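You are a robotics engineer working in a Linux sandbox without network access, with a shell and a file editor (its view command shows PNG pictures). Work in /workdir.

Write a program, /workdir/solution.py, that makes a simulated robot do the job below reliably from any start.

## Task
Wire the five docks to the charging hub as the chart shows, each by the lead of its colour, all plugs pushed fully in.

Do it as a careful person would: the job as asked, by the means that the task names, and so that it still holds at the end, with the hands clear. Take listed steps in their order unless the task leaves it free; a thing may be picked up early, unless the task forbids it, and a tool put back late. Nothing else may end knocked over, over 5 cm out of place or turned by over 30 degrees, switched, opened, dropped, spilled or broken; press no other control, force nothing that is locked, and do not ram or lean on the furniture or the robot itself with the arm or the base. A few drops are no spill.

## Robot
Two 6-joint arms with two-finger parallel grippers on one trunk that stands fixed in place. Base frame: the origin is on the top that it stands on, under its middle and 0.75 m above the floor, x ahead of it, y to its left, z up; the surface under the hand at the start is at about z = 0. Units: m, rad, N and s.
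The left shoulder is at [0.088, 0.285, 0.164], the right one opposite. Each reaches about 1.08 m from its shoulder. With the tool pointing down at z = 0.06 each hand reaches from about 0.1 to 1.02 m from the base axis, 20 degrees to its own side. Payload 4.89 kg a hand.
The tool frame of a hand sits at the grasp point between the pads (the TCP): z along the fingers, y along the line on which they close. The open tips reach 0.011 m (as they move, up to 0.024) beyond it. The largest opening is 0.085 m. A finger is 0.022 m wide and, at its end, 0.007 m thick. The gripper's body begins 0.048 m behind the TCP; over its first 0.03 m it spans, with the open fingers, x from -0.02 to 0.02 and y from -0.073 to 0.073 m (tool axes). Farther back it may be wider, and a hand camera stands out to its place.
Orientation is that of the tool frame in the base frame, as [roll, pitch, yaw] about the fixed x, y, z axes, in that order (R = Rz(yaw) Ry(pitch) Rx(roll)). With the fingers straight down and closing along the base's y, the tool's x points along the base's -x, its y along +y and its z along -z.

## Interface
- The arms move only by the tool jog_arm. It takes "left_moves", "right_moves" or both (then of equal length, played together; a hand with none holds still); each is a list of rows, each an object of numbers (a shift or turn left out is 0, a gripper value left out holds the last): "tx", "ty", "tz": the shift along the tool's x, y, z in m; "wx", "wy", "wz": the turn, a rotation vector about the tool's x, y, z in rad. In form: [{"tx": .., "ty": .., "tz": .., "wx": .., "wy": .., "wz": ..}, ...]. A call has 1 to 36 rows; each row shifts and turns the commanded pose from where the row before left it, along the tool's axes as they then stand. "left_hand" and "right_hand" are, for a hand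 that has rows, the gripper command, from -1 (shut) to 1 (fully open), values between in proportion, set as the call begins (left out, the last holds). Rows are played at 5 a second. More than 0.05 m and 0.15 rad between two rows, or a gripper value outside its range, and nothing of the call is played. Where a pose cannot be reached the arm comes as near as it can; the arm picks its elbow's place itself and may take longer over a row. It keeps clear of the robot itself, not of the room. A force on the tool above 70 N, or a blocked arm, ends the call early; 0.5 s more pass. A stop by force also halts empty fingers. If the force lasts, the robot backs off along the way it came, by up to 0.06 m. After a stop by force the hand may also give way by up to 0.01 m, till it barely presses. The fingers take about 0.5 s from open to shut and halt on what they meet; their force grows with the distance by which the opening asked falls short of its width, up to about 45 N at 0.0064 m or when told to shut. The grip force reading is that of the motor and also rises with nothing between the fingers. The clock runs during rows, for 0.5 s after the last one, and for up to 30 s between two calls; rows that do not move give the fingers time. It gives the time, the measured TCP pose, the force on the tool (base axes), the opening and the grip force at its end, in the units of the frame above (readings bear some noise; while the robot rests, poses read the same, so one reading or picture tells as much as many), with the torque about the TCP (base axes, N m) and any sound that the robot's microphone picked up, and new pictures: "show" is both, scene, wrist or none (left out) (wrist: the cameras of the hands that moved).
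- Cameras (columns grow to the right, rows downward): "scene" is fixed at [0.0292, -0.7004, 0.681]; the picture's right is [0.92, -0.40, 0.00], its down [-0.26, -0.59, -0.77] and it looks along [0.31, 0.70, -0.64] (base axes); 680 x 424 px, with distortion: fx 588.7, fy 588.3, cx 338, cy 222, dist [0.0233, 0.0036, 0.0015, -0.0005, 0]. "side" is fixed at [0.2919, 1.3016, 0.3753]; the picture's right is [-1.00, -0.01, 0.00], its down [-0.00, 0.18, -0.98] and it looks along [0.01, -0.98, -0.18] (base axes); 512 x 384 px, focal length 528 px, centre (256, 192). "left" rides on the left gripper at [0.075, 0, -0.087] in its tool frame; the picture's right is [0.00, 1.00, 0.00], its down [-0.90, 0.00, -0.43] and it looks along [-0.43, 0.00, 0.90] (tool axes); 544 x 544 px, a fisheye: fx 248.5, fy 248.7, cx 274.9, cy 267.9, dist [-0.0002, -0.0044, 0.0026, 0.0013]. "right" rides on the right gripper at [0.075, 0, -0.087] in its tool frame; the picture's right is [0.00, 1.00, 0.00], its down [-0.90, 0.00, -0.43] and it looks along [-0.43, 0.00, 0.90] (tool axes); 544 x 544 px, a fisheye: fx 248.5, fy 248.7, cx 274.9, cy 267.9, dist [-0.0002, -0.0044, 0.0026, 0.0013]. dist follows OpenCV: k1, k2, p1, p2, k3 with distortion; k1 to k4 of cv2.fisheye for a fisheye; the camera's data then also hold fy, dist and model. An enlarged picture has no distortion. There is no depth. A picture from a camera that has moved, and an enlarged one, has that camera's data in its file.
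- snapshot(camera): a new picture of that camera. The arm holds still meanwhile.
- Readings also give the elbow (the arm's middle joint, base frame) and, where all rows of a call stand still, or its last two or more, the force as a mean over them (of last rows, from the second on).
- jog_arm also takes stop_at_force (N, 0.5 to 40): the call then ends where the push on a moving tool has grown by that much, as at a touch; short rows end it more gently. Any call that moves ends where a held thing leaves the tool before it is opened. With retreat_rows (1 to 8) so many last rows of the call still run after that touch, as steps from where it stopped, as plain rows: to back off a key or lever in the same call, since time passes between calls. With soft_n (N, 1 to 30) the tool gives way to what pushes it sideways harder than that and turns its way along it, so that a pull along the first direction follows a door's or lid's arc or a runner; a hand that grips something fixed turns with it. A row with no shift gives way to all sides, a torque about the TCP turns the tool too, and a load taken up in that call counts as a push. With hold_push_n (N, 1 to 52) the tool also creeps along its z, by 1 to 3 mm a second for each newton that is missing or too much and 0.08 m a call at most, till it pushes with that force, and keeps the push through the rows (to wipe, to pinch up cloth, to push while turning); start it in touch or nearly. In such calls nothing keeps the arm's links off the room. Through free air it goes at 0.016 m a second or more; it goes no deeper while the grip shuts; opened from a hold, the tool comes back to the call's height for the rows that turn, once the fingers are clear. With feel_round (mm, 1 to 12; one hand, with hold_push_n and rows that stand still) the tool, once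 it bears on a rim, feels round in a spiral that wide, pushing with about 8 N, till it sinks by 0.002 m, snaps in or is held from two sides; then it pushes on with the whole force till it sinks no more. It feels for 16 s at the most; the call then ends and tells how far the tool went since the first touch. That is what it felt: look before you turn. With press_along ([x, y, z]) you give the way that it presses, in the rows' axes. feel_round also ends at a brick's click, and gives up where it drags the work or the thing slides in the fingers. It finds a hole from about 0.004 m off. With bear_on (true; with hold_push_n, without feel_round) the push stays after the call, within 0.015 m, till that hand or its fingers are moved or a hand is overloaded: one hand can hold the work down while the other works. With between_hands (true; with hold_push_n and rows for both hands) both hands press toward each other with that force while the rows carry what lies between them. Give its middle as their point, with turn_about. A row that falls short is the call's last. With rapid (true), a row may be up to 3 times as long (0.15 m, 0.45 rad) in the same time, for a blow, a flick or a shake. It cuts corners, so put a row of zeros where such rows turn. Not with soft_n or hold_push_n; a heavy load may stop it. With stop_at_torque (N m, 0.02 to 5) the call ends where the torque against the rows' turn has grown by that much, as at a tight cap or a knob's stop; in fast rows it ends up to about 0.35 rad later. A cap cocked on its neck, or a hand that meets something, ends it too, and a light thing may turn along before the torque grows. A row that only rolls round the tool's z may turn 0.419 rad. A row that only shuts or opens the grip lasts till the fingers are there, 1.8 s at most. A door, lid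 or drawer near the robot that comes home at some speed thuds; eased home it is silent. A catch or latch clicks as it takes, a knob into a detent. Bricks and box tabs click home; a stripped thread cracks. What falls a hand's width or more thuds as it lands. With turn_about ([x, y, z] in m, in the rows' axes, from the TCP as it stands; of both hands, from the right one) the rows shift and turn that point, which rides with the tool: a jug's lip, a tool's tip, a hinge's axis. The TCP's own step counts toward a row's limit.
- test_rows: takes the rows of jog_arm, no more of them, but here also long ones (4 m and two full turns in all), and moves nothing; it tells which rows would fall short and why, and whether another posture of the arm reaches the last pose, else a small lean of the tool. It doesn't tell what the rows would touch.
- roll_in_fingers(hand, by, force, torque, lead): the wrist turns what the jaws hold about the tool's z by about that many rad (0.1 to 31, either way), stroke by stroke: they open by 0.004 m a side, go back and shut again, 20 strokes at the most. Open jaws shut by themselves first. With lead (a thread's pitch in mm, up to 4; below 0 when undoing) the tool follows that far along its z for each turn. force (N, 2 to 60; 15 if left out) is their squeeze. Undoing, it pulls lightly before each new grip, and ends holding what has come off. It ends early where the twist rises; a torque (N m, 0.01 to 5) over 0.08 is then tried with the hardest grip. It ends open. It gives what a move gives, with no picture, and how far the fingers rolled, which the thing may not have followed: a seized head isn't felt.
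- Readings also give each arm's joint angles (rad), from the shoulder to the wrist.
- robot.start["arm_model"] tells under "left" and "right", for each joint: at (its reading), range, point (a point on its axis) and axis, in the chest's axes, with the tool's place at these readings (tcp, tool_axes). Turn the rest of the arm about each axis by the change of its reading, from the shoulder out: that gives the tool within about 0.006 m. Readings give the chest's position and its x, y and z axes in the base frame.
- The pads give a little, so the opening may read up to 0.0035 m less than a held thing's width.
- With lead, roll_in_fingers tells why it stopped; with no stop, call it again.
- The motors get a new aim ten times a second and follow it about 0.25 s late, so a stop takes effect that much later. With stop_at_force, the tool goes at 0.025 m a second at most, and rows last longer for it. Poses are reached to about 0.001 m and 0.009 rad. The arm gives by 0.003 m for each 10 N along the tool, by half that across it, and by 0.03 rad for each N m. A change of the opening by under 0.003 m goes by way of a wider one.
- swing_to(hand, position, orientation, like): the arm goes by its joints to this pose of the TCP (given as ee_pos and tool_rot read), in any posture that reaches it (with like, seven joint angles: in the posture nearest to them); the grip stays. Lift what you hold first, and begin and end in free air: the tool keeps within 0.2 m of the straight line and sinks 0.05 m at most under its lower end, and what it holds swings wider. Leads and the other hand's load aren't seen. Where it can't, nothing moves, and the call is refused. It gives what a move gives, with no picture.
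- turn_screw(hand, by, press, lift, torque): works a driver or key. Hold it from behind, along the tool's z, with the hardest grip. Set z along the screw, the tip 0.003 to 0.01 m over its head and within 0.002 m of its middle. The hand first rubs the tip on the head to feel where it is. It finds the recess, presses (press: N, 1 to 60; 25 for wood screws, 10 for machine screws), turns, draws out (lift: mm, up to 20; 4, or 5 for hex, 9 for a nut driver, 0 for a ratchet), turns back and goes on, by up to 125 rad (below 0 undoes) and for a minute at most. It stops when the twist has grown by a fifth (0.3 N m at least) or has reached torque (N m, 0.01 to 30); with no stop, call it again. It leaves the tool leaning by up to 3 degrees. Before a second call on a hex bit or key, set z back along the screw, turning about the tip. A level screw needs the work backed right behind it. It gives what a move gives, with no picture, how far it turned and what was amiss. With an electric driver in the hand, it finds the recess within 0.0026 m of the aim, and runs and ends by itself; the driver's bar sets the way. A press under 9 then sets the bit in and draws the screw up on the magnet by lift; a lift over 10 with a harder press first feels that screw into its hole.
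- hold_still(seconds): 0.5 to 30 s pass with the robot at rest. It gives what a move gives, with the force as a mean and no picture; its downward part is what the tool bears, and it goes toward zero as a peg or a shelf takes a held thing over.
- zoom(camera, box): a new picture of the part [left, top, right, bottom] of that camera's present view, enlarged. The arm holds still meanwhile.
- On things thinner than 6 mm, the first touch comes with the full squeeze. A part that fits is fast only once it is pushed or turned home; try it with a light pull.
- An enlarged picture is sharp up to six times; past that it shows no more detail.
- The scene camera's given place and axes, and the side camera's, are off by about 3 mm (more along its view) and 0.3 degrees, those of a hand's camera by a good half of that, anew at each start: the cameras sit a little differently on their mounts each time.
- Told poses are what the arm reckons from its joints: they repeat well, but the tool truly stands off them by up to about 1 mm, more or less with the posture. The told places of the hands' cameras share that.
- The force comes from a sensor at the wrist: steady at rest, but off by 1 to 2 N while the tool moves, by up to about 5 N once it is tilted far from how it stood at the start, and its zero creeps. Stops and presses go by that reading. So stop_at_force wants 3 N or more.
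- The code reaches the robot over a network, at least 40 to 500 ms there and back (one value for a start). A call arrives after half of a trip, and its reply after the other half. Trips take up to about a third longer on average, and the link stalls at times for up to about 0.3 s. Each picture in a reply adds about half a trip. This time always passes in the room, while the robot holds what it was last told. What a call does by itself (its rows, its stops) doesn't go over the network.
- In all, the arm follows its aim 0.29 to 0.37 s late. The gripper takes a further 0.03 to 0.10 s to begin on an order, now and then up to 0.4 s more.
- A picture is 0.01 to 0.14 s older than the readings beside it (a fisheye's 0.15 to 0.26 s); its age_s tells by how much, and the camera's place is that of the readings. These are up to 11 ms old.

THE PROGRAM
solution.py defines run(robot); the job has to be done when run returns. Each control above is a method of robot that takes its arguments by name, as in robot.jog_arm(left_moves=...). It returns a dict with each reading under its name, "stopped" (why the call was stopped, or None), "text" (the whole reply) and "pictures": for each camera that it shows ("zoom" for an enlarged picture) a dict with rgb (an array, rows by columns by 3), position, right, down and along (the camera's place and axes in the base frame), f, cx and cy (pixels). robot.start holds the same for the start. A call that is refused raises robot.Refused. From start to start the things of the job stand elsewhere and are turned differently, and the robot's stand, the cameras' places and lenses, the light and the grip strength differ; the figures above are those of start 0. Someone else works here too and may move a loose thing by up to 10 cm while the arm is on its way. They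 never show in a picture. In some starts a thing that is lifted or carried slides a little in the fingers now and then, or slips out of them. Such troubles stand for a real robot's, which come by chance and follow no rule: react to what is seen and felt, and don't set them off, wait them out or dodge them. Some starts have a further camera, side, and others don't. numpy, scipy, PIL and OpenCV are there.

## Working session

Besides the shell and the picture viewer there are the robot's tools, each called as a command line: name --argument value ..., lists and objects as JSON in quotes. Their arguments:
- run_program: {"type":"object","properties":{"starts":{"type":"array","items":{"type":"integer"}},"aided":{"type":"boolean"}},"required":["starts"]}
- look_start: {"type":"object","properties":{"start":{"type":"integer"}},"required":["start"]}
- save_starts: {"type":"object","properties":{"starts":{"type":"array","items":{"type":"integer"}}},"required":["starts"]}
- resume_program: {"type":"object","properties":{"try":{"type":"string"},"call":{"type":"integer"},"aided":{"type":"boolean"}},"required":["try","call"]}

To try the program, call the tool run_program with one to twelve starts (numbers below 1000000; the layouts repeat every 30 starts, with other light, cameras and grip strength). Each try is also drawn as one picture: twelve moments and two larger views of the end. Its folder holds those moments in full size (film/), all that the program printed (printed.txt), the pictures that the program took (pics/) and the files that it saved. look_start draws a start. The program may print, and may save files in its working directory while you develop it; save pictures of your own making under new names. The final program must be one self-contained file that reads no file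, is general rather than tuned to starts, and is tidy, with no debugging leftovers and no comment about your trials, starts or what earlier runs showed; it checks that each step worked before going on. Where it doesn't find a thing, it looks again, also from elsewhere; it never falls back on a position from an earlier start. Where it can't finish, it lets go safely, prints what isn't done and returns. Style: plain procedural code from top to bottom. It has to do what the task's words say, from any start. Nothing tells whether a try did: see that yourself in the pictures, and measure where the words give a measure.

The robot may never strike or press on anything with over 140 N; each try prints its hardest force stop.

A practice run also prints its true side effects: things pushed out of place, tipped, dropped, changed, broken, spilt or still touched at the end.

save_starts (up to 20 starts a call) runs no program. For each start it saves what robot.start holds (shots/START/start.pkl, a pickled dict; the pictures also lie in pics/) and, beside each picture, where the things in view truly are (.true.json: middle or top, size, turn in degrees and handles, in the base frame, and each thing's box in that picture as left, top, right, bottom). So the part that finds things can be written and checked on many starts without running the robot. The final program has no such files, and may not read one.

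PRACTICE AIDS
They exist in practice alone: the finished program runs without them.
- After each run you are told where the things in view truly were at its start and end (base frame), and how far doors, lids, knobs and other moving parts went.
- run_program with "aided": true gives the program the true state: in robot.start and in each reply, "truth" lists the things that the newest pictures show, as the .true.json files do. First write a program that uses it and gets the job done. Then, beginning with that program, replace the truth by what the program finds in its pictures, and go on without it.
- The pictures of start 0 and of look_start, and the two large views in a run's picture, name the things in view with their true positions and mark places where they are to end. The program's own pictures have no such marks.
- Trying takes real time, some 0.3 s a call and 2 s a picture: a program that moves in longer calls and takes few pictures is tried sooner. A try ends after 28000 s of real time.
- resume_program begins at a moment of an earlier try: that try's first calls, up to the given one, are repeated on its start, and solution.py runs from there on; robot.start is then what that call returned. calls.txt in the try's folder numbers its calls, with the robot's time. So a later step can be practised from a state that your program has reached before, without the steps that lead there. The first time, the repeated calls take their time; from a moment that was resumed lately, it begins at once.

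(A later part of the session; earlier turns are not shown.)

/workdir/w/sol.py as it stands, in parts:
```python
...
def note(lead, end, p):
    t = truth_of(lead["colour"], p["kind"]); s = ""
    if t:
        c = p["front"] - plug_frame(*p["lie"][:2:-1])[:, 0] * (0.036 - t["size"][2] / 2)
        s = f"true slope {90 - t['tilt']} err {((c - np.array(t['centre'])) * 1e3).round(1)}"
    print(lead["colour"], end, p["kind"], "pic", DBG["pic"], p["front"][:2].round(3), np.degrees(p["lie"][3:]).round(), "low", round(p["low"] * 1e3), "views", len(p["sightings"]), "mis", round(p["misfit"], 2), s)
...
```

run_program --starts '[31,34,45,54,37,56]' --aided true

```text
start 31: the program ran to its end; ended at 1021 s after 581 calls; force stops 0; side effects: none; picture: runs/012_start31/film.png
truly, at the start (base frame, m): red charging lead middle [0.312, 0.207, 0.002]; red wide plug middle [0.238, 0.133, 0.005], turned 147.0 degrees; red small plug middle [0.275, 0.11, 0.004], turned 147.0 degrees; blue charging lead middle [0.182, 0.113, 0.002]; blue wide plug middle [0.191, 0.008, 0.005], turned -163.0 degrees; blue small plug middle [0.233, 0.02, 0.006], turned -163.0 degrees; green charging lead middle [0.223, -0.411, 0.002]; green wide plug middle [0.177, -0.317, 0.005], turned 14.0 degrees; green small plug middle [0.22, -0.307, 0.004], turned 14.0 degrees; yellow charging lead middle [0.428, 0.173, 0.002]; yellow wide plug middle [0.39, 0.076, 0.005], turned 168.0 degrees; yellow small plug middle [0.433, 0.066, 0.006], turned 168.0 degrees; white charging lead middle [0.296, -0.341, 0.002]; white wide plug middle [0.262, -0.241, 0.005], turned 7.0 degrees; white small plug middle [0.306, -0.237, 0.004], turned 7.0 degrees; docked phone middle [0.548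, 0.17, 0.105], turned -90.0 degrees
truly, at the end (base frame, m): red charging lead middle [0.429, 0.057, 0.107]; red wide plug middle [0.374, -0.06, 0.044], turned 91.0 degrees; red small plug middle [0.486, 0.17, 0.045], turned -89.0 degrees; blue charging lead middle [0.463, 0.003, 0.074]; blue wide plug middle [0.374, -0.02, 0.044], turned 90.0 degrees; blue small plug middle [0.486, 0.035, 0.043], turned 120.0 degrees; green charging lead middle [0.474, -0.105, 0.063]; green wide plug middle [0.374, -0.14, 0.044], turned 89.0 degrees; green small plug middle [0.486, -0.1, 0.045], turned 91.0 degrees; yellow charging lead middle [0.473, -0.144, 0.065]; yellow wide plug middle [0.374, -0.1, 0.044], turned 91.0 degrees; yellow small plug middle [0.486, -0.235, 0.043], turned 84.0 degrees; white charging lead middle [0.181, -0.16, 0.002]; white wide plug middle [0.149, -0.009, 0.005], turned 16.0 degrees; white small plug middle [0.317, -0.212, 0.004], turned -93.0 degrees; docked reader middle [0.548, -0.37, 0.093], turned -90.0 degrees

start 34: the program ran to its end; ended at 1305 s after 658 calls; force stops 0; side effects: white charge lead a is still touched; picture: runs/012_start34/film.png
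truly, at the start (base frame, m): red charging lead middle [0.021, 0.159, 0.002]; red wide plug middle [0.068, 0.065, 0.005], turned -141.0 degrees; red small plug middle [0.102, 0.093, 0.004], turned -141.0 degrees; blue charging lead middle [0.178, 0.216, 0.002]; blue wide plug middle [0.201, 0.113, 0.005], turned -155.0 degrees; blue small plug middle [0.241, 0.132, 0.006], turned -155.0 degrees; green charging lead middle [0.146, -0.183, 0.002]; green wide plug middle [0.148, -0.078, 0.005], turned -13.0 degrees; green small plug middle [0.191, -0.089, 0.004], turned -13.0 degrees; yellow charging lead middle [0.337, 0.287, 0.002]; yellow wide plug middle [0.337, 0.181, 0.005], turned -168.0 degrees; yellow small plug middle [0.38, 0.19, 0.006], turned -168.0 degrees; white charging lead middle [0.245, -0.28, 0.002]; white wide plug middle [0.228, -0.176, 0.005], turned -3.0 degrees; white small plug middle [0.272, -0.18, 0.004], turned -3.0 degrees; docked torch middle [0.498, -0.135, 0.088], turned -90.0 degrees
truly, at the end (base frame, m): red charging lead middle [0.409, 0.147, 0.093]; red wide plug middle [0.324, 0.04, 0.044], turned 91.0 degrees; red small plug middle [0.436, 0.27, 0.045], turned -92.0 degrees; blue charging lead middle [0.359, 0.174, 0.055]; blue wide plug middle [0.335, 0.076, 0.035], turned -176.0 degrees; blue small plug middle [0.435, 0.135, 0.047], turned -123.0 degrees; green charging lead middle [0.423, -0.057, 0.081]; green wide plug middle [0.324, -0.04, 0.044], turned 90.0 degrees; green small plug middle [0.436, 0.0, 0.045], turned 91.0 degrees; yellow charging lead middle [0.379, -0.051, 0.061]; yellow wide plug middle [0.324, 0.0, 0.044], turned 91.0 degrees; yellow small plug middle [0.436, -0.135, 0.043], turned 112.0 degrees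; white charging lead middle [0.297, -0.183, 0.053]; white wide plug middle [0.322, -0.098, 0.125], turned -1.0 degrees; white small plug middle [0.321, -0.323, 0.007], turned 179.0 degrees; docked torch middle [0.498, -0.135, 0.088], turned -90.0 degrees

start 45: the program ran to its end; ended at 1302 s after 566 calls; force stops 0; side effects: none; picture: runs/012_start45/film.png
truly, at the start (base frame, m): red charging lead middle [0.068, 0.217, 0.002]; red wide plug middle [0.02, 0.124, 0.005], turned 165.0 degrees; red small plug middle [0.062, 0.113, 0.004], turned 165.0 degrees; blue charging lead middle [0.138, 0.182, 0.002]; blue wide plug middle [0.126, 0.078, 0.005], turned -174.0 degrees; blue small plug middle [0.17, 0.082, 0.006], turned -174.0 degrees; green charging lead middle [0.226, -0.229, 0.002]; green wide plug middle [0.178, -0.136, 0.005], turned 15.0 degrees; green small plug middle [0.221, -0.126, 0.004], turned 15.0 degrees; yellow charging lead middle [0.283, 0.289, 0.002]; yellow wide plug middle [0.249, 0.19, 0.005], turned 173.0 degrees; yellow small plug middle [0.293, 0.184, 0.006], turned 173.0 degrees; white charging lead middle [0.151, -0.225, 0.002]; white wide plug middle [0.091, -0.139, 0.005], turned 23.0 degrees; white small plug middle [0.132, -0.123, 0.004], turned 23.0 degrees; docked phone middle [0.448, 0.27, 0.105], turned -90.0 degrees
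truly, at the end (base frame, m): red charging lead middle [0.249, 0.062, 0.04]; red wide plug middle [0.274, 0.04, 0.044], turned 90.0 degrees; red small plug middle [0.155, 0.078, 0.007], turned -148.0 degrees; blue charging lead middle [0.372, 0.098, 0.064]; blue wide plug middle [0.274, 0.08, 0.044], turned 90.0 degrees; blue small plug middle [0.385, 0.135, 0.044], turned 120.0 degrees; green charging lead middle [0.358, -0.043, 0.046]; green wide plug middle [0.274, -0.04, 0.044], turned 90.0 degrees; green small plug middle [0.387, 0.0, 0.045], turned 90.0 degrees; yellow charging lead middle [0.376, -0.047, 0.062]; yellow wide plug middle [0.274, 0.0, 0.044], turned 90.0 degrees; yellow small plug middle [0.386, -0.135, 0.043], turned 112.0 degrees; white charging lead middle [0.193, -0.183, 0.005]; white wide plug middle [0.115, -0.104, 0.012], turned 38.0 degrees; white small plug middle [0.134, -0.117, 0.004], turned 56.0 degrees; docked earphone case middle [0.448, 0.0, 0.055], turned -90.0 degrees

start 54: the program ran to its end; ended at 1302 s after 619 calls; force stops 0; side effects: white charge lead a is still touched; picture: runs/012_start54/film.png
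truly, at the start (base frame, m): red charging lead middle [0.096, 0.129, 0.002]; red wide plug middle [0.091, 0.023, 0.005], turned -170.0 degrees; red small plug middle [0.134, 0.032, 0.004], turned -171.0 degrees; blue charging lead middle [0.251, 0.122, 0.002]; blue wide plug middle [0.186, 0.039, 0.005], turned 154.0 degrees; blue small plug middle [0.225, 0.019, 0.006], turned 154.0 degrees; green charging lead middle [0.239, -0.312, 0.002]; green wide plug middle [0.204, -0.212, 0.005], turned 7.0 degrees; green small plug middle [0.248, -0.208, 0.004], turned 7.0 degrees; yellow charging lead middle [0.431, 0.231, 0.002]; yellow wide plug middle [0.398, 0.133, 0.005], turned 168.0 degrees; yellow small plug middle [0.441, 0.124, 0.006], turned 168.0 degrees; white charging lead middle [0.351, -0.388, 0.002]; white wide plug middle [0.353, -0.283, 0.005], turned -13.0 degrees; white small plug middle [0.395, -0.294, 0.004], turned -13.0 degrees; docked phone middle [0.548, 0.22, 0.105], turned -90.0 degrees
truly, at the end (base frame, m): red charging lead middle [0.424, 0.11, 0.105]; red wide plug middle [0.374, -0.01, 0.044], turned 91.0 degrees; red small plug middle [0.485, 0.22, 0.045], turned -91.0 degrees; blue charging lead middle [0.476, 0.051, 0.066]; blue wide plug middle [0.374, 0.03, 0.044], turned 91.0 degrees; blue small plug middle [0.486, 0.085, 0.043], turned 131.0 degrees; green charging lead middle [0.462, -0.053, 0.06]; green wide plug middle [0.374, -0.09, 0.044], turned 90.0 degrees; green small plug middle [0.485, -0.053, 0.047], turned 91.0 degrees; yellow charging lead middle [0.472, -0.086, 0.063]; yellow wide plug middle [0.374, -0.05, 0.044], turned 90.0 degrees; yellow small plug middle [0.486, -0.185, 0.043], turned 93.0 degrees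; white charging lead middle [0.257, -0.235, 0.014]; white wide plug middle [0.159, -0.3, 0.037], turned 178.0 degrees; white small plug middle [0.262, -0.324, 0.004], turned -40.0 degrees; docked reader middle [0.548, -0.32, 0.093], turned -90.0 degrees

start 37: the program ran to its end; ended at 1303 s after 605 calls; force stops 0; side effects: none; picture: runs/012_start37/film.png
truly, at the start (base frame, m): red charging lead middle [0.053, 0.166, 0.002]; red wide plug middle [0.091, 0.068, 0.005], turned -147.0 degrees; red small plug middle [0.127, 0.093, 0.004], turned -147.0 degrees; blue charging lead middle [0.138, 0.115, 0.003]; blue wide plug middle [0.17, 0.017, 0.005], turned -151.0 degrees; blue small plug middle [0.208, 0.038, 0.006], turned -151.0 degrees; green charging lead middle [0.222, -0.286, 0.002]; green wide plug middle [0.2, -0.183, 0.005], turned 0.0 degrees; green small plug middle [0.244, -0.184, 0.004], turned 0.0 degrees; yellow charging lead middle [0.334, 0.273, 0.002]; yellow wide plug middle [0.318, 0.169, 0.005], turned -177.0 degrees; yellow small plug middle [0.362, 0.172, 0.006], turned -177.0 degrees; white charging lead middle [0.283, -0.375, 0.002]; white wide plug middle [0.261, -0.273, 0.005], turned 0.0 degrees; white small plug middle [0.305, -0.274, 0.004], turned 0.0 degrees; docked phone middle [0.498, 0.22, 0.105], turned -90.0 degrees
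truly, at the end (base frame, m): red charging lead middle [0.064, 0.152, 0.002]; red wide plug middle [0.091, 0.068, 0.005], turned -146.0 degrees; red small plug middle [0.117, 0.052, 0.004], turned -160.0 degrees; blue charging lead middle [0.162, 0.042, 0.006]; blue wide plug middle [0.216, 0.132, 0.005], turned -22.0 degrees; blue small plug middle [0.243, 0.027, 0.006], turned -111.0 degrees; green charging lead middle [0.225, -0.259, 0.002]; green wide plug middle [0.185, -0.186, 0.005], turned 1.0 degrees; green small plug middle [0.191, -0.15, 0.004], turned 26.0 degrees; yellow charging lead middle [0.412, -0.098, 0.058]; yellow wide plug middle [0.324, -0.05, 0.044], turned 91.0 degrees; yellow small plug middle [0.435, -0.185, 0.043], turned 114.0 degrees; white charging lead middle [0.293, -0.145, 0.03]; white wide plug middle [0.324, -0.13, 0.044], turned 90.0 degrees; white small plug middle [0.236, -0.202, 0.009], turned 92.0 degrees; docked wand middle [0.498, 0.085, 0.093], turned -90.0 degrees

start 56: the program ran to its end; ended at 1305 s after 527 calls; force stops 0; side effects: none; picture: runs/012_start56/film.png
truly, at the start (base frame, m): red charging lead middle [0.066, 0.117, 0.002]; red wide plug middle [0.095, 0.016, 0.005], turned -152.0 degrees; red small plug middle [0.133, 0.038, 0.004], turned -152.0 degrees; blue charging lead middle [0.242, 0.107, 0.002]; blue wide plug middle [0.193, 0.014, 0.005], turned 165.0 degrees; blue small plug middle [0.236, 0.002, 0.006], turned 164.0 degrees; green charging lead middle [0.159, -0.265, 0.002]; green wide plug middle [0.102, -0.176, 0.005], turned 20.0 degrees; green small plug middle [0.144, -0.162, 0.004], turned 20.0 degrees; yellow charging lead middle [0.367, 0.217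, 0.002]; yellow wide plug middle [0.323, 0.122, 0.005], turned 167.0 degrees; yellow small plug middle [0.365, 0.112, 0.006], turned 167.0 degrees; white charging lead middle [0.28, -0.395, 0.002]; white wide plug middle [0.311, -0.294, 0.005], turned -29.0 degrees; white small plug middle [0.349, -0.317, 0.004], turned -29.0 degrees; docked reader middle [0.498, -0.37, 0.093], turned -90.0 degrees
truly, at the end (base frame, m): red charging lead middle [0.387, 0.051, 0.069]; red wide plug middle [0.323, -0.06, 0.044], turned 89.0 degrees; red small plug middle [0.435, 0.17, 0.045], turned 88.0 degrees; blue charging lead middle [0.424, 0.003, 0.066]; blue wide plug middle [0.324, -0.02, 0.044], turned 90.0 degrees; blue small plug middle [0.435, 0.035, 0.043], turned 121.0 degrees; green charging lead middle [0.208, -0.168, 0.004]; green wide plug middle [0.11, -0.102, 0.005], turned 60.0 degrees; green small plug middle [0.14, -0.14, 0.004], turned 89.0 degrees; yellow charging lead middle [0.405, -0.148, 0.063]; yellow wide plug middle [0.323, -0.1, 0.044], turned 89.0 degrees; yellow small plug middle [0.436, -0.235, 0.043], turned -63.0 degrees; white charging lead middle [0.18, -0.041, 0.002]; white wide plug middle [0.16, 0.093, 0.005], turned 38.0 degrees; white small plug middle [0.266, -0.164, 0.004], turned -129.0 degrees; docked wand middle [0.498, 0.035, 0.093], turned -90.0 degrees
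```

```bash
cd /workdir; ls -la --time-style=full-iso runs/012_start*/log.txt | cut -c30-; for s in 31 34 37; do echo "=== $s"; grep '^##' runs/012_start$s/log.txt | tail -n +2 | grep -v "move_plug True" | sed 's/ \+/ /g; s/\[ /[/g; s/true slope/ts/' | cut -c3-150; done
```

```text
2 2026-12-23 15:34:11.986398856 +0000 runs/012_start31/log.txt
8 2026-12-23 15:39:53.084316516 +0000 runs/012_start34/log.txt
6 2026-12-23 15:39:52.943377416 +0000 runs/012_start37/log.txt
2 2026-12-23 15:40:24.698416674 +0000 runs/012_start45/log.txt
8 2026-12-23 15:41:45.994420561 +0000 runs/012_start54/log.txt
5 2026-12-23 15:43:25.163051978 +0000 runs/012_start56/log.txt
=== 31
 70 yellow hub wide pic 27 [0.387 0.064] [-0. -1. -102.] low 0 views 2 mis 0.02 ts 0 err [0.1 1.2 -0.3]
 inhand pic 29 left err [0.8 -0.5 0.3] tilt 90 thought 91 w 0.0168
 inhand pic 30 left err [1.3 0. -0.4] tilt 1 thought 0 w 0.0172
 126 wide left extra 1.3 depth 9.6 ['snap'] off [-0.9099 -0.5925]
 136 yellow dock round pic 33 [0.189 -0.174] [0. 2. -178.] low 0 views 2 mis 0.02 ts 2 err [-0.2 1. -0.2]
 inhand pic 35 left err [-0.1 0.4 0.2] tilt 89 thought 88 w 0.0108
 inhand pic 36 left err [-0.3 0.2 -0.6] tilt 1 thought 0 w 0.0108
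 166 round left extra -0.2 depth 10.3 ['snap'] off [-0.7934 -0.3091]
 177 blue hub wide pic 40 [0.194 -0.004] [-3. -1. -73.] low 0 views 2 mis 0.01 ts 0 err [-0.5 1.3 0.1]
 inhand pic 42 left err [1. 0.2 -0.2] tilt 90 thought 91 w 0.0172
 203 blue hub wide pic 46 [0.242 -0.094] [1. -0. -64.] low 0 views 2 mis 0.01 ts 0 err [-0.2 1.9 -0.4]
 inhand pic 48 right err [1.5 0.3 0.5] tilt 90 thought 90 w 0.0168
 inhand pic 49 right err [1.6 -0.4 0.2] tilt 1 thought 0 w 0.0168
 254 wide right extra 1.8 depth 9.4 ['snap'] off [0.1216 -0.5922]
 264 blue dock round pic 52 [0.339 0.259] [0. -1. 111.] low 0 views 2 mis 0.01 ts 0 err [-0.3 0.4 -0.4]
 inhand pic 54 left err [0.4 0.2 0.4] tilt 90 thought 91 w 0.0108
 301 blue dock round pic 57 [0.282 0.03 ] [0. -1. -103.] low 0 views 2 mis 0.01 ts 0 err [-0.2 1.3 0.6]
 inhand pic 59 left err [0.2 0.6 0.4] tilt 90 thought 91 w 0.0108
 inhand pic 60 left err [0.9 0.2 -0.2] tilt 0 thought 0 w 0.0108
 334 round left extra 0.1 depth 10.2 ['snap'] off [-0.5104 -1.0129]
 344 red hub wide pic 64 [0.231 0.123] [4. -1. -122.] low 0 views 2 mis 0.03 ts 0 err [0.4 1.9 0.1]
 inhand pic 66 left err [0.7 -0.2 -0.1] tilt 90 thought 91 w 0.0168
 inhand pic 67 left err [0.8 0.6 -0.5] tilt 0 thought 0 w 0.0168
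 389 wide left extra 1.1 depth 9.7 ['snap'] off [-0.8356 -0.5928]
 399 red dock flat pic 70 [0.218 0.062] [4. -1. 168.] low 0 views 2 mis 0.02 ts 0 err [0.9 1.1 0.5]
 inhand pic 72 left err [1.1 0.2 -0.5] tilt 90 thought 91 w 0.0127
 422 red dock flat pic 75 [0.226 0.106] [4. -1. 159.] low 0 views 2 mis 0.02 ts 0 err [1.2 0.3 0.5]
 inhand pic 77 left err [1.2 -0.2 -0.5] tilt 90 thought 91 w 0.0127
 inhand pic 78 left err [0.6 -0.1 -0.7] tilt 0 thought 0 w 0.0127
 453 flat left extra 1.2 depth 7.3 ['snap'] off [-1.4246 -0.5243]
 474 green hub wide pic 87 [0.174 -0.303] [-3. -7. 103.] low 0 views 2 mis 0.07 ts 0 err [0. 1.3 1.2]
 inhand pic 89 right err [-1.3 -0.1 -1.1] tilt 90 thought 97 w 0.0168
 510 green hub wide pic 92 [0.247 -0.148] [1. 0. 79.] low 0 views 2 mis 0.02 ts 0 err [-0.2 0.5 -0.4]
 inhand pic 94 right err [0.6 -0.4 0.4] tilt 89 thought 90 w 0.0172
 545 green hub wide pic 97 [0.192 -0.123] [-0. -0. 86.] low 0 views 2 mis 0.01 ts 0 err [-0.2 0.7 -0.4]
 inhand pic 99 right err [-0.5 0.2 0.4] tilt 90 thought 90 w 0.0168
 581 green hub wide pic 102 [0.142 -0.103] [5. -1. 74.] low 0 views 2 mis 0.01 ts 0 err [-0.4 -0.3 0.3]
 inhand pic 104 right err [-0.5 -0.5 -0.3] tilt 90 thought 90 w 0.0172
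 610 green hub wide pic 107 [0.18 0.096] [2. -1. 90.] low 0 views 2 mis 0.02 ts 0 err [-0.1 -0.4 -0.1]
 inhand pic 109 right err [0.1 -0.2 0. ] tilt 90 thought 91 w 0.0172
 inhand pic 110 right err [0.2 -0.4 -0.7] tilt 1 thought 0 w 0.0172
 668 wide right extra -0.1 depth 9.7 ['snap'] off [-1.5184 -0.6924]
 678 green dock flat pic 113 [0.214 0.003] [3. -0. 161.] low 0 views 2 mis 0.01 ts 0 err [0.4 0.7 0.3]
 inhand pic 115 right err [1. -0.1 -0.3] tilt 90 thought 90 w 0.0133
 701 green dock flat pic 118 [0.168 -0.048] [5. 0. -172.] low 0 views 2 mis 0.01 ts 0 err [0.9 0.9 0.4]
 inhand pic 120 right err [1.1 -0.1 -0.5] tilt 90 thought 90 w 0.0133
 inhand pic 121 right err [1. -0.5 -0.4] tilt 1 thought 0 w 0.0127
 732 flat right extra 1.3 depth 7.4 ['snap'] off [-0.9954 -0.9228]
 741 white hub wide pic 125 [0.26 -0.227] [-1. -0. 97.] low 0 views 2 mis 0.02 ts 0 err [-0.6 0.6 -0.3]
 inhand pic 127 right err [-0.4 -0. 0.3] tilt 91 thought 90 w 0.0172
 768 white hub wide pic 131 [0.265 -0.193] [0. -0. 98.] low 0 views 2 mis 0.02 ts 0 err [-0.2 1.1 -0.4]
 inhand pic 133 right err [-1.1 0.1 0.4] tilt 90 thought 90 w 0.0168
 796 white hub wide pic 137 [0.246 -0.146] [-0. -1. 92.] low 0 views 2 mis 0.02 ts 0 err [-0.1 0.6 -0.4]
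 inhand pic 139 right err [-0. 0.2 0.4] tilt 90 thought 91 w 0.0168
 823 white hub wide pic 143 [0.209 -0.142] [-0. -1. 95.] low 0 views 2 mis 0.02 ts 0 err [0. 0.6 -0.3]
 inhand pic 145 right err [0. -0.3 0.3] tilt 91 thought 91 w 0.0172
 851 white hub wide pic 149 [0.186 -0.115] [2. -1. 99.] low 0 views 2 mis 0.04 ts 0 err [-0.5 0.5 -0.1]
 inhand pic 151 right err [-0.1 -0.2 0.1] tilt 90 thought 91 w 0.0172
 879 white hub wide pic 155 [0.164 -0.091] [6. -1. 103.] low 0 views 2 mis 0.04 ts 0 err [-1. 0.6 0.5]
 inhand pic 157 right err [-0.5 -0.1 -0.5] tilt 91 thought 92 w 0.0172
 908 white hub wide pic 165 [0.126 -0.09 ] [-31. -6. 115.] low 0 views 2 mis 0.09 ts 0 err [0.2 0.6 3.8]
 924 white lead, hub end: the fingers hold 0 mm
 934 white hub wide pic 170 [0.145 -0.085] [9. -2. 101.] low 0 views 2 mis 0.1 ts 0 err [-0.8 0.6 0.9]
 inhand pic 172 right err [-0.8 -0.5 -0.9] tilt 90 thought 92 w 0.0168
 964 white hub wide pic 180 [0.106 -0.093] [15. -2. 121.] low 0 views 2 mis 0.07 ts 0 err [-0.5 0.2 1.6]
 inhand pic 182 right err [-0.6 -0.4 -1.6] tilt 90 thought 92 w 0.0168
 994 white hub wide pic 186 [0.146 -0.044] [7. -2. 104.] low 0 views 2 mis 0.12 ts 0 err [-0. 0.4 0.7]
 inhand pic 188 right err [-0.7 -0.4 -0.7] tilt 90 thought 92 w 0.0172
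=== 34
 81 yellow hub wide pic 27 [0.34 0.169] [-1. -0. -78.] low 0 views 2 mis 0.01 ts 0 err [-0. 0.9 -0.4]
 inhand pic 29 left err [1.1 -0.2 0.4] tilt 90 thought 90 w 0.0173
 114 yellow hub wide pic 33 [0.301 0.167] [3. -0. -100.] low 0 views 2 mis 0.02 ts 0 err [-0.3 0.6 -0.2]
 inhand pic 35 left err [0.3 0.4 0.1] tilt 90 thought 90 w 0.0169
 inhand pic 36 left err [0.9 0.2 -1. ] tilt 1 thought 0 w 0.0169
 162 wide left extra 1.0 depth 9.6 ['snap'] off [-0.7023 -0.1525]
 175 yellow dock round pic 39 [0.187 0.249] [0. 1. 126.] low 0 views 2 mis 0.02 ts 0 err [-0. -1.1 -0.5]
 inhand pic 41 left err [0.9 -0.3 0.5] tilt 90 thought 89 w 0.0108
 191 yellow lead, dock end: the lead slipped in the fingers
 199 yellow dock round pic 44 [0.156 0.178] [0. 9. 162.] low 0 views 2 mis 0.02 ts 9 err [-0.4 -0.7 -1.7]
 inhand pic 46 left err [0.8 0.3 1.9] tilt 81 thought 82 w 0.0108
 228 yellow dock round pic 49 [0.121 0.146] [0. -1. 139.] low 0 views 2 mis 0.01 ts 0 err [0.9 -0.9 -0.4]
 inhand pic 51 left err [0.4 -0.2 -0.5] tilt 90 thought 91 w 0.0108
 inhand pic 52 left err [0.3 0. 0.2] tilt 0 thought 0 w 0.0108
 264 round left extra 0.4 depth 10.4 ['snap'] off [-0.9931 0.0551]
 277 blue hub wide pic 56 [0.206 0.102] [-1. -1. -67.] low 0 views 2 mis 0.01 ts 0 err [0.1 0.3 -0.2]
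 inhand pic 58 left err [0.3 0.6 0.2] tilt 90 thought 90 w 0.0173
 309 blue hub wide pic 62 [0.246 -0.045] [-2. -1. -59.] low 0 views 2 mis 0.01 ts 0 err [-0.8 -0. -0.2]
 inhand pic 64 left err [0.8 -0.6 0.1] tilt 90 thought 90 w 0.0173
 340 blue hub wide pic 68 [0.244 -0.119] [-0. 0. -58.] low 0 views 2 mis 0.01 ts 0 err [-0.3 0.6 -0.4]
 inhand pic 70 right err [0.6 -0.2 0.4] tilt 90 thought 90 w 0.0173
 inhand pic 71 right err [1.4 -0.6 -0.5] tilt 1 thought 0 w 0.0169
 401 wide right extra 2.1 depth 9.9 ['snap'] off [-1.9585 -0.0544]
 413 blue dock round pic 74 [0.271 0.31 ] [0. -0. 120.] low 0 views 2 mis 0.01 ts 0 err [-0.8 0.2 -0.6]
 inhand pic 76 left err [-0.3 -0.1 0.7] tilt 90 thought 90 w 0.0108
 inhand pic 77 left err [-0.4 -0.4 0.1] tilt 4 thought 0 w 0.0108
 455 round left extra -0.2 depth 10.3 ['snap'] off [-0.6212 -0.28 ]
 468 red hub wide pic 81 [0.075 0.055] [0. 0. -52.] low 0 views 1 mis 0.03 ts 0 err [-0.9 0.6 -0.5]
 473 red lead, hub end: no free way for the right hand
 482 red hub wide pic 85 [0.076 0.055] [-3. 0. -52.] low 0 views 2 mis 0.03 ts 0 err [-0.6 0.7 -0.1]
 tow_plug True 0.3 s to 509.6
 522 red hub wide pic 91 [0.128 0.121] [-1. -1. -136.] low 0 views 2 mis 0.2 ts 0 err [0.8 0.6 -0.3]
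 inhand pic 93 left err [1.1 -0.5 0.3] tilt 90 thought 90 w 0.0173
 554 red hub wide pic 101 [0.159 0.096] [1. 1. -126.] low 0 views 2 mis 0.23 ts 2 err [0.2 0.8 -0.1]
 inhand pic 103 left err [0.8 0.1 0.1] tilt 89 thought 89 w 0.0169
 584 red hub wide pic 107 [0.12 0.144] [-6. -3. -165.] low 0 views 2 mis 0.09 ts 0 err [1.5 0.1 0.7]
 inhand pic 109 left err [1.7 0.3 -0.8] tilt 90 thought 93 w 0.0173
 inhand pic 110 left err [1.6 -0.6 -0.4] tilt 1 thought 0 w 0.0169
 637 wide left extra 1.8 depth 9.9 ['snap'] off [-1.4542 -0.1546]
 648 red dock flat pic 113 [0.201 0.248] [0. 1. 149.] low 0 views 2 mis 0.02 ts 0 err [1.2 -0.5 0.3]
 inhand pic 115 left err [0.9 0.3 -0.2] tilt 90 thought 89 w 0.013
 681 red dock flat pic 118 [0.159 0.098] [-0. -1. -160.] low 0 views 2 mis 0.02 ts 0 err [0.9 0.3 0.1]
 inhand pic 120 left err [1.3 -0.7 -0.1] tilt 90 thought 90 w 0.0133
 709 red dock flat pic 123 [0.12 0.144] [4. -0. 166.] low 0 views 2 mis 0.02 ts 0 err [0.5 -0.5 0.3]
 inhand pic 125 right err [0.8 0.4 -0.3] tilt 90 thought 90 w 0.0133
 729 red lead, dock end: the lead slipped in the fingers
 738 red dock flat pic 128 [0.19 0.01] [-5. -0. -130.] low 0 views 2 mis 0.01 ts 0 err [-0.2 0.5 0.5]
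 inhand pic 130 right err [1.2 -0.1 -0.5] tilt 89 thought 90 w 0.0133
 768 red dock flat pic 133 [0.12 0.072] [-2. 0. -166.] low 0 views 2 mis 0.01 ts 0 err [1.1 -0.4 0.2]
 inhand pic 135 right err [0.6 -0.7 -0.2] tilt 90 thought 90 w 0.013
 inhand pic 136 right err [1.1 -0.3 0.2] tilt 1 thought 0 w 0.013
 808 flat right extra 0.9 depth 7.3 ['snap'] off [-0.9586 0.7147]
 820 green hub wide pic 140 [0.151 -0.065] [4. -1. 77.] low 0 views 2 mis 0.01 ts 0 err [-0.2 -0.6 0.2]
 inhand pic 142 right err [0.9 -0.5 -0.2] tilt 90 thought 91 w 0.0173
 853 green hub wide pic 146 [0.186 0.095] [3. -1. 55.] low 0 views 2 mis 0.01 ts 0 err [-0.5 -1.2 0. ]
 inhand pic 148 right err [1.5 0.5 -0.1] tilt 90 thought 91 w 0.0173
 887 green hub wide pic 152 [0.146 0.145] [2. -0. 71.] low 0 views 2 mis 0.02 ts 0 err [-0.4 -1. -0.2]
 inhand pic 154 left err [1.5 0.1 0.2] tilt 90 thought 90 w 0.0169
 922 green hub wide pic 158 [0.204 0.118] [2. -1. 51.] low 0 views 2 mis 0.01 ts 0 err [-0.5 -0.7 -0.1]
 inhand pic 160 left err [1.1 0.1 0.1] tilt 90 thought 91 w 0.0169
 955 green hub wide pic 164 [0.184 0.191] [3. -0. 73.] low 0 views 2 mis 0.01 ts 0 err [0.4 -0.8 -0.1]
 inhand pic 166 left err [1.4 0.1 0.2] tilt 90 thought 90 w 0.0169
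 inhand pic 167 left err [1.6 -0.5 -0.4] tilt 1 thought 1 w 0.0169
 1020 wide left extra 1.9 depth 9.7 ['snap'] off [-0.7237 0.1465]
 1032 green dock flat pic 170 [0.164 0.099] [-0. 0. 166.] low 0 views 2 mis 0.01 ts 0 err [0.3 -0. 0. ]
 inhand pic 172 left err [0.9 -0.5 -0.1] tilt 91 thought 90 w 0.0133
 1064 green dock flat pic 175 [0.194 0.166] [3. 4. 134.] low 0 views 2 mis 0.01 ts 4 err [0.5 -1.2 0.4]
 inhand pic 177 left err [0.8 -0.1 -0.3] tilt 86 thought 86 w 0.013
 inhand pic 178 left err [1.8 -0.3 -0.2] tilt 1 thought 0 w 0.013
 1099 flat left extra 1.5 depth 7.4 ['snap'] off [-0.9633 -0.1968]
 1112 white hub wide pic 182 [0.228 -0.164] [3. -1. 87.] low 0 views 2 mis 0.03 ts 0 err [-0.7 -1. -0. ]
 inhand pic 184 right err [0.2 0.1 0. ] tilt 91 thought 91 w 0.0173
 1151 white hub wide pic 188 [0.187 -0.119] [4. -1. 103.] low 0 views 2 mis 0.03 ts 0 err [-1.1 -0.6 0.2]
 inhand pic 190 right err [-0.4 -0.2 -0.2] tilt 91 thought 91 w 0.0169
 1182 white hub wide pic 194 [0.167 -0.096] [7. -1. 102.] low 0 views 2 mis 0.03 ts 0 err [-0.6 -0.6 0.5]
 inhand pic 196 right err [-0.2 0.5 -0.5] tilt 90 thought 91 w 0.0173
 1214 white hub wide pic 200 [0.125 -0.115] [-30. -6. 115.] low 0 views 2 mis 0.1 ts 0 err [-0.1 -0.3 3.7]
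 1231 white lead, hub end: the fingers hold 0 mm
 1242 white hub wide pic 205 [0.139 -0.112] [11. -1. 101.] low 0 views 2 mis 0.04 ts 0 err [-1.1 -0.2 1.1]
 tow_plug True 0.2 s to 1266.3
 1277 white hub wide pic 211 [0.2 -0.183] [4. -1. 131.] low 0 views 2 mis 0.03 ts 0 err [-0.9 -0.4 0.1]
 inhand pic 213 right err [0.4 -0.1 -0.1] tilt 89 thought 90 w 0.0173
 CAP
=== 37
 89 yellow hub wide pic 27 [0.318 0.156] [-1. -1. -87.] low 0 views 2 mis 0.01 ts 0 err [-1.3 1. -0.3]
 inhand pic 29 left err [1.1 0.2 0.3] tilt 90 thought 90 w 0.0168
 125 yellow hub wide pic 33 [0.26 0.167] [1. -1. -117.] low 0 views 2 mis 0.03 ts 0 err [-1. 1. -0.3]
 inhand pic 35 left err [0.9 0.2 0.3] tilt 91 thought 91 w 0.0171
 inhand pic 36 left err [-0.4 0.3 -1.1] tilt 1 thought 0 w 0.0168
 175 wide left extra -0.1 depth 9.4 ['snap'] off [-0.7155 -0.4454]
 189 yellow dock round pic 39 [0.379 0.258] [0. -0. 82.] low 0 views 2 mis 0.02 ts 0 err [-0.7 -0.7 -0.6]
 inhand pic 41 left err [0.9 -0.3 0.6] tilt 91 thought 90 w 0.0108
 224 yellow dock round pic 44 [0.238 0.192] [0. -0. 91.] low 0 views 2 mis 0.02 ts 0 err [-0.8 -0.5 0.5]
 inhand pic 46 left err [0.8 -0.1 0.6] tilt 90 thought 90 w 0.0108
 inhand pic 47 left err [0. -0.6 -1.5] tilt 1 thought 0 w 0.0108
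 265 round left extra 0.1 depth 9.7 ['snap'] off [-0.3377 0.1537]
 279 white hub wide pic 52 [0.26 -0.259] [-3. -1. 90.] low 0 views 2 mis 0.06 ts 0 err [-1.1 0.1 0.1]
 inhand pic 54 right err [-0.8 0.1 -0.1] tilt 90 thought 91 w 0.0171
 321 white hub wide pic 61 [0.319 -0.24 ] [-1. 2. 104.] low 0 views 2 mis 0.18 ts 2 err [-0.7 -0.3 -0.1]
 334 white lead, hub end: the fingers came down on something
 347 white hub wide pic 69 [0.319 -0.24 ] [-1. 2. 103.] low 0 views 2 mis 0.19 ts 2 err [-0.7 -0.4 -0.1]
 tow_plug True 0.4 s to 377.1
 387 white hub wide pic 76 [0.262 -0.157] [-5. -1. -31.] low 0 views 2 mis 0.03 ts 0 err [-1.8 0.2 0.3]
 399 white lead, hub end: the fingers came down on something
 410 white hub wide pic 83 [0.262 -0.157] [-3. -0. -31.] low 0 views 2 mis 0.04 ts 0 err [-1.6 0.3 -0.1]
 tow_plug True 0.2 s to 434.0
 444 white hub wide pic 89 [0.201 -0.098] [-29. -4. -2.] low 0 views 2 mis 0.03 ts 0 err [-2.1 0.8 3.4]
 460 white lead, hub end: the fingers hold 0 mm
 470 white hub wide pic 94 [0.203 -0.103] [-29. -5. -1.] low 0 views 2 mis 0.03 ts 0 err [-1.3 0.9 3.4]
 tow_plug True 0.3 s to 498.7
 509 white hub wide pic 100 [0.247 -0.004] [1. 0. -82.] low 0 views 2 mis 0.01 ts 0 err [-1.2 0.6 -0.4]
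 inhand pic 102 right err [0.4 0.4 0.4] tilt 90 thought 90 w 0.0168
 544 white hub wide pic 107 [0.238 -0.048] [-2. -1. -93.] low 0 views 2 mis 0.02 ts 0 err [-0.8 0.6 -0.1]
 inhand pic 109 left err [-0.1 -0.2 0.2] tilt 90 thought 91 w 0.0171
 inhand pic 110 left err [-0.9 -0.5 -1.4] tilt 1 thought 0 w 0.0171
 614 wide left extra -0.6 depth 9.8 ['snap'] off [-1.8216 -0.6454]
 631 white dock flat pic 118 [0.29 -0.318] [89. -1. -103.] low 0 views 2 mis 0.03 ts 0 err [-0.7 0.1 -0.4]
 inhand pic 120 right err [4.6 0.1 0.3] tilt 88 thought 91 w 0.0081
 move_plug False 10.1 s to 648.9
 694 white dock flat pic 128 [0.274 -0.336] [90. 0. -102.] low 0 views 2 mis 0.03 ts 0 err [-0.7 1. -0.5]
 inhand pic 130 right err [2.8 0.2 0.4] tilt 90 thought 90 w 0.0081
 move_plug False 10.3 s to 707.5
 753 white dock flat pic 138 [0.213 -0.309] [95. -4. -122.] low 0 views 2 mis 0.08 ts -1 err [-1.2 0.8 -0.6]
 inhand pic 140 right err [1.2 0.1 -0.5] tilt 92 thought 95 w 0.0081
 move_plug False 10.8 s to 766.1
 813 white dock flat pic 148 [0.215 -0.31 ] [93. -3. -119.] low 0 views 2 mis 0.06 ts -1 err [-1.6 1.3 -0.8]
 tow_plug True 0.2 s to 839.5
 853 white dock flat pic 158 [0.218 -0.134] [-58. -2. -110.] low 0 views 2 mis 0.09 ts 0 err [-1.2 0.3 -0.5]
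 871 white lead, dock end: the fingers hold 0 mm
 884 white dock flat pic 167 [0.22 -0.136] [122. -1. -109.] low 0 views 2 mis 0.06 ts 0 err [-1.2 0.3 -0.7]
 tow_plug True 0.2 s to 913.7
 927 white dock flat pic 177 [0.315 -0.308] [89. 3. -67.] low 0 views 2 mis 0.02 ts 3 err [-1.2 0.8 0.2]
 inhand pic 179 right err [0.9 -0. -0.2] tilt 87 thought 87 w 0.0081
 move_plug False 12.3 s to 939.6
 993 white dock flat pic 187 [0.263 -0.329] [74. 9. -97.] low 0 views 2 mis 0.02 ts 9 err [-0.9 0.8 -0.7]
 inhand pic 189 right err [1.6 -0.3 2. ] tilt 82 thought 81 w 0.0081
 move_plug False 13.2 s to 1006.2
 1058 white dock flat pic 197 [0.228 -0.309] [90. 1. -109.] low 0 views 2 mis 0.01 ts 1 err [-1.2 0.7 -0.2]
 inhand pic 199 right err [2.1 -0.2 0.3] tilt 89 thought 89 w 0.0081
 move_plug False 11.4 s to 1073.5
 1121 white dock flat pic 207 [0.222 -0.304] [89. 2. -105.] low 0 views 2 mis 0.01 ts 1 err [-0.7 0.6 -0. ]
 tow_plug True 0.2 s to 1146.3
 1157 blue hub wide pic 213 [0.175 0.005] [-5. -1. -61.] low 0 views 2 mis 0.01 ts 0 err [-1.8 0.3 0.3]
 inhand pic 215 right err [2. 0. -0.4] tilt 91 thought 91 w 0.0171
 1192 blue hub wide pic 219 [0.165 -0.095] [-7. -1. -75.] low 0 views 2 mis 0.01 ts 0 err [-1.3 0.9 0.5]
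 inhand pic 221 right err [1.5 -0.1 -0.5] tilt 91 thought 91 w 0.0171
 1228 blue hub wide pic 225 [0.103 -0.169] [2. 0. -96.] low 0 views 2 mis 0.03 ts 0 err [-0.7 1.3 -0.3]
 inhand pic 227 right err [1.6 0.4 0.3] tilt 90 thought 90 w 0.0171
 1261 blue hub wide pic 231 [0.145 -0.168] [-10. -1. -80.] low 0 views 2 mis 0.01 ts 0 err [-0.7 0.6 0.8]
 inhand pic 233 right err [1.9 0. -0.8] tilt 90 thought 91 w 0.0168
 CAP
```

```bash
cd /workdir; for s in 45 54 56; do echo "=== $s"; grep '^##' runs/012_start$s/log.txt | tail -n +2 | grep -v "move_plug True" | grep -v "inhand.*tilt \(8[5-9]\|9[0-3]\|[0-3]\) thought" | sed 's/ \+/ /g; s/\[ /[/g; s/true slope/ts/; s/low 0 views 2 //; s/\. / /g' | cut -c3-130; done
```

```text
=== 45
 86 yellow hub wide pic 27 [0.247 0.178] [-2 -1 -97.] mis 0.03 ts 0 err [-0.3 1.3 -0.1]
 123 yellow hub wide pic 33 [0.279 0.262] [0 -0 -112.] mis 0.03 ts 0 err [-0.1 1.4 -0.4]
 184 wide left extra 1.1 depth 9.7 ['snap'] off [-0.28 -0.7888]
 196 yellow dock round pic 39 [0.243 -0.234] [0 3 -117.] mis 0.02 ts 2 err [-0.8 0.1 0.1]
 238 yellow dock round pic 44 [0.263 -0.213] [0 -1 -72.] mis 0.02 ts 0 err [-0.6 1 -0.5]
 268 yellow dock round pic 49 [0.218 -0.216] [0 2 -86.] mis 0.02 ts 2 err [-1.1 1.2 -0.1]
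 308 round right extra 0.8 depth 9.9 ['snap'] off [-0.1711 -0.005 ]
 321 blue hub wide pic 56 [0.126 0.066] [1 -0 -84.] mis 0.01 ts 0 err [-0.9 1.5 -0.4]
 358 blue hub wide pic 62 [0.282 0.192] [7 -1 18.] mis 0.01 ts 0 err [-1.1 0.3 0.5]
 433 wide left extra 1.8 depth 9.4 ['snap'] off [-1.4844 -0.7879]
 445 blue dock round pic 68 [0.245 0.354] [0 -0 110.] mis 0.01 ts 0 err [-0.9 0.1 -0.6]
 485 round left extra -0.2 depth 9.7 ['snap'] off [-0.8396 -1.0838]
 497 red hub wide pic 75 [0.016 0.112] [3 -1 -105.] mis 0.03 ts 0 err [-0.2 0.7 0.1]
 535 red hub wide pic 81 [0.176 0.117] [-5 -0 -27.] mis 0.02 ts 0 err [-1.1 0.8 0.1]
 567 red hub wide pic 87 [0.281 0.189] [2 -1 15.] mis 0.01 ts 0 err [-1.3 0.5 -0.1]
 637 wide left extra 2.2 depth 9.6 ['snap'] off [-0.8707 -0.888 ]
 649 red dock flat pic 93 [0.144 0.224] [6 -1 148.] mis 0.02 ts 0 err [0.8 -0.6 0.6]
 move_plug False 7.4 s to 660.0
 693 red dock flat pic 98 [0.177 0.209] [5 -1 147.] mis 0.02 ts 0 err [0.2 -0.8 0.5]
 move_plug False 7.6 s to 704.1
 738 red dock flat pic 103 [0.197 0.236] [2 -0 134.] mis 0.01 ts 0 err [0.3 -0.8 0.2]
 move_plug False 7.6 s to 749.2
 783 red dock flat pic 108 [0.237 0.242] [5 -0 99.] mis 0.01 ts 0 err [-0.2 -0.8 0.4]
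 move_plug False 8.0 s to 795.8
 829 red dock flat pic 113 [0.283 0.241] [44 1 80.] mis 0.01 ts 0 err [-1 -0.4 -0 ]
 move_plug False 7.3 s to 842.2
 878 red dock flat pic 118 [0.263 0.241] [66 -0 93.] mis 0.01 ts 0 err [-1 -1.1 -0.9]
 move_plug False 7.4 s to 890.0
 928 red dock flat pic 128 [0.264 0.241] [66 -0 93.] mis 0.01 ts 0 err [-0.6 -0.7 -0.9]
 tow_plug True 0.2 s to 953.4
 964 red dock flat pic 133 [0.147 0.083] [39 13 128.] mis 0.01 ts 12 err [-0.9 -0.4 -0.3]
 inhand pic 135 left err [0.8 -0.3 -0.3] tilt 81 thought 77 w 0.0137
 move_plug False 9.2 s to 975.5
 1012 red dock flat pic 138 [0.114 0.148] [61 1 147.] mis 0.01 ts 0 err [-0.1 -0.1 -0.8]
 move_plug False 9.7 s to 1023.0
 1064 red dock flat pic 143 [0.12 0.16] [62 -0 139.] mis 0.01 ts 0 err [-0.2 0.2 -0.9]
 tow_plug True 0.2 s to 1087.0
 1096 green hub wide pic 149 [0.174 -0.123] [3 -1 105.] mis 0.02 ts 0 err [-0.9 -0.3 0.1]
 1135 green hub wide pic 155 [0.201 0.12 ] [1 3 70.] mis 0.01 ts 3 err [-1.1 0.3 0.2]
 1190 wide left extra 1.4 depth 9.6 ['snap'] off [-0.398 -0.9879]
 1202 green dock flat pic 161 [0.285 -0.308] [10 -1 -99.] mis 0.01 ts 0 err [-0.6 1 0.9]
 1254 flat right extra 2.4 depth 7.6 ['snap'] off [0.9923 -0.703 ]
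 1269 white hub wide pic 172 [0.084 -0.126] [16 -2 113.] mis 0.06 ts 0 err [-0.3 0.5 1.8]
 CAP
=== 54
 86 yellow hub wide pic 27 [0.396 0.121] [0 -1 -102.] mis 0.03 ts 0 err [0.7 1.2 -0.3]
 148 wide left extra 1.3 depth 9.6 ['snap'] off [-1.5749 0.0905]
 160 yellow dock round pic 33 [0.216 -0.173] [0 9 -163.] mis 0.02 ts 8 err [-0.1 0.5 0.4]
 inhand pic 35 left err [-0.1 0.2 -0.4] tilt 82 thought 81 w 0.0108
 195 round left extra 0.2 depth 10.1 ['snap'] off [-0.4514 -0.1439]
 208 blue hub wide pic 40 [0.181 0.027] [-5 -2 -116.] mis 0.01 ts 0 err [0.5 0.2 0.4]
 257 wide left extra 1.0 depth 9.9 ['snap'] off [-2.0076 -0.3091]
 270 blue dock round pic 46 [0.373 0.302] [0 -1 103.] mis 0.01 ts 0 err [0.5 -0.8 -0.5]
 309 round left extra 0.3 depth 10.2 ['snap'] off [-0.9011 0.2656]
 322 red hub wide pic 53 [0.094 0.011] [0 0 -81.] low 0 views 1 mis 0.03 ts 0 err [0.4 1 -0.5]
 move_plug False 0.0 s to 322.0
 tow_plug True 0.3 s to 346.8
 358 red hub wide pic 59 [0.126 0.096] [0 -0 -109.] mis 0.02 ts 0 err [1 0.2 -0.4]
 479 red hub wide pic 96 [0.162 0.07 ] [133 -3 -115.] mis 0.33 ts -6 err [-0.4 0.4 -2.7]
 488 red lead, hub end: the plug is no longer where it was
 619 red hub wide pic 147 [0.163 0.071] [-14 -1 -115.] low 4 views 2 mis 0.39 ts -6 err [0.3 0.7 -2.2]
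 tow_plug True 0.2 s to 642.9
 652 red hub wide pic 153 [0.186 0.155] [-0 0 -122.] mis 0.02 ts 0 err [1.1 0 -0.5]
 684 red hub wide pic 159 [0.12 0.167] [-3 0 -160.] mis 0.01 ts 0 err [1.9 -0.2 -0.1]
 735 wide left extra 0.8 depth 9.3 ['snap'] off [-0.9458 0.0912]
 747 red dock flat pic 165 [0.253 0.181] [1 0 144.] mis 0.02 ts 0 err [0.8 -1.3 0.1]
 789 flat left extra 1.6 depth 8.0 ['snap'] off [-1.8641 0.9294]
 803 green hub wide pic 172 [0.203 -0.2 ] [2 1 98.] mis 0.02 ts 0 err [0.5 -0.2 0 ]
 842 green hub wide pic 177 [0.241 -0.12 ] [-1 2 119.] mis 0.02 ts 3 err [1.1 -1.2 -0 ]
 902 wide right extra 0.7 depth 9.7 ['snap'] off [-1.0818 0.091 ]
 913 green dock flat pic 183 [0.221 0.048] [0 6 169.] mis 0.01 ts 5 err [1.1 -0.7 0.5]
 924 green lead, dock end: the fingers came down on something
 933 green dock flat pic 187 [0.222 0.048] [3 8 170.] mis 0.01 ts 6 err [1.5 -0.6 0.1]
 inhand pic 189 right err [1.4 0.4 0.1] tilt 84 thought 82 w 0.0127
 961 green dock flat pic 192 [0.166 -0.002] [-4 0 -179.] mis 0.01 ts 0 err [1.1 -0.5 0.4]
 1006 jam 0.009899999999999999
 1009 flat right extra 4.1 depth 11.8 [] off [-4.0214 -1.6015]
 inhand pic 196 right err [-0.2 0.1 0.2] tilt 5 thought 0 w 0.0132
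 1036 flat right extra 3.5 depth 9.5 ['snap'] off [-0.4214 -0.2015]
 1050 white hub wide pic 200 [0.355 -0.27 ] [19 -2 77.] mis 0.07 ts 0 err [-0.7 -0.4 1.9]
 1113 jam 0.002700000000000008
 1117 wide right extra 0.6 depth 6.6 [] off [-6.5365 -1.6089]
 inhand pic 204 right err [-2.3 -0.3 -4.3] tilt 27 thought 0 w 0.0168
 1138 jam 0.00839999999999999
 1142 wide right extra -4.7 depth 8.5 [] off [-0.4365 -3.0089]
 1152 white lead, hub end: the plug did not go in
 1199 white hub wide pic 224 [0.299 -0.248] [68 -2 -43.] mis 0.03 ts 0 err [-0.8 -0.7 0.4]
 1241 white hub wide pic 236 [0.238 -0.287] [-92 -2 -74.] mis 0.07 ts -2 err [-0.5 1.1 0 ]
 1282 white hub wide pic 247 [0.204 -0.288] [81 -9 -72.] mis 0.1 ts -7 err [-0 0.8 0.6]
 inhand pic 249 right err [1.3 -0.3 -0.8] tilt 98 thought 99 w 0.0091
 CAP
=== 56
 79 yellow hub wide pic 27 [0.319 0.109] [-3 -1 -103.] mis 0.01 ts 0 err [-0.9 0.1 -0 ]
 132 wide left extra 0.7 depth 10.3 ['snap'] off [-0.687 1.574]
 143 yellow dock round pic 33 [0.126 -0.011] [0 0 166.] mis 0.01 ts 0 err [-0.6 -0.2 -0.5]
 177 round left extra 0.4 depth 10.3 ['snap'] off [-0.7253 0.28 ]
 192 white hub wide pic 43 [0.317 -0.283] [4 -1 61.] mis 0.04 ts 0 err [-0.5 -0.5 0.3]
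 move_plug False 15.9 s to 208.4
 261 white hub wide pic 51 [0.205 -0.118] [1 -1 93.] mis 0.02 ts 0 err [-0.2 -1.3 -0.3]
 move_plug False 14.9 s to 273.8
 322 white hub wide pic 58 [0.16 0.12] [3 -0 105.] mis 0.02 ts 0 err [-0.3 -1.1 -0.1]
 move_plug False 10.5 s to 333.4
 383 white hub wide pic 65 [0.14 -0.073] [-6 -1 -127.] mis 0.04 ts 0 err [0.6 0 0.4]
 move_plug False 13.4 s to 394.6
 449 white hub wide pic 72 [0.156 0.117] [4 -1 105.] mis 0.02 ts 0 err [-0 -1 0.1]
 move_plug False 13.2 s to 461.6
 515 white hub wide pic 80 [0.144 -0.077] [-5 -1 -125.] mis 0.03 ts 0 err [-0.1 0.1 0.3]
 move_plug False 11.4 s to 526.5
 574 white hub wide pic 86 [0.138 0.116] [6 -1 118.] mis 0.03 ts 0 err [-0.5 -1.2 0.3]
 move_plug False 11.2 s to 585.5
 637 white hub wide pic 96 [0.135 -0.096] [-10 0 -95.] mis 0.22 ts 2 err [-0.4 -0.2 0.7]
 move_plug False 11.2 s to 648.7
 702 white hub wide pic 104 [0.157 0.116] [3 -0 108.] mis 0.02 ts 0 err [0 -1.6 -0.1]
 move_plug False 12.1 s to 713.6
 768 white hub wide pic 114 [0.141 -0.087] [-7 1 -107.] mis 0.21 ts 2 err [0.3 0.2 0.4]
 move_plug False 12.5 s to 779.8
 832 blue hub wide pic 120 [0.19 0.001] [-2 -2 -106.] mis 0.02 ts 0 err [0.5 0 0.1]
 863 blue hub wide pic 126 [0.222 -0.213] [-2 0 -64.] mis 0.01 ts 0 err [-0.5 0.2 -0.3]
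 913 wide right extra 1.3 depth 9.4 ['snap'] off [-0.6644 0.1739]
 924 blue dock round pic 132 [0.252 0.243] [0 -0 117.] mis 0.01 ts 0 err [-0.6 -1.2 -0.6]
 959 round right extra 0.5 depth 9.6 ['snap'] off [-0.6528 -0.0201]
 972 red hub wide pic 139 [0.099 0.004] [0 0 -65.] low 0 views 1 mis 0.02 ts 0 err [0.3 0.8 -0.5]
 move_plug False 0.0 s to 972.0
 1002 red lead, hub end: the fingers hold 1 mm
 1016 red hub wide pic 144 [0.099 0.003] [-3 0 -64.] mis 0.02 ts 0 err [-0 0.4 -0.1]
 move_plug False 0.0 s to 1015.8
 tow_plug True 6.7 s to 1062.0
 1076 red hub wide pic 156 [0.221 0.004] [90 11 94.] mis 0.13 ts 10 err [-0.6 -0.7 -0.1]
 inhand pic 158 left err [1 -0 0.3] tilt 82 thought 79 w 0.009
 1114 red hub wide pic 168 [0.266 0.062] [92 0 83.] mis 0.01 ts 0 err [-0 -0.5 -0.4]
 1147 red hub wide pic 173 [0.217 0.113] [2 10 114.] mis 0.01 ts 10 err [-0.1 -0.6 0 ]
 inhand pic 175 left err [0.9 0.1 0.1] tilt 80 thought 80 w 0.0168
 1209 wide left extra 1.0 depth 10.1 ['snap'] off [-1.4527 1.674 ]
 1220 red dock flat pic 179 [0.339 0.216] [2 -0 95.] mis 0.01 ts 0 err [-0.4 -0.6 0.2]
 1262 flat left extra 1.7 depth 7.8 ['snap'] off [-2.3958 1.8571]
 1270 green hub wide pic 185 [0.098 -0.165] [0 0 111.] low 0 views 1 mis 0.02 ts 0 err [0.4 -1.2 -0.5]
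 CAP
```

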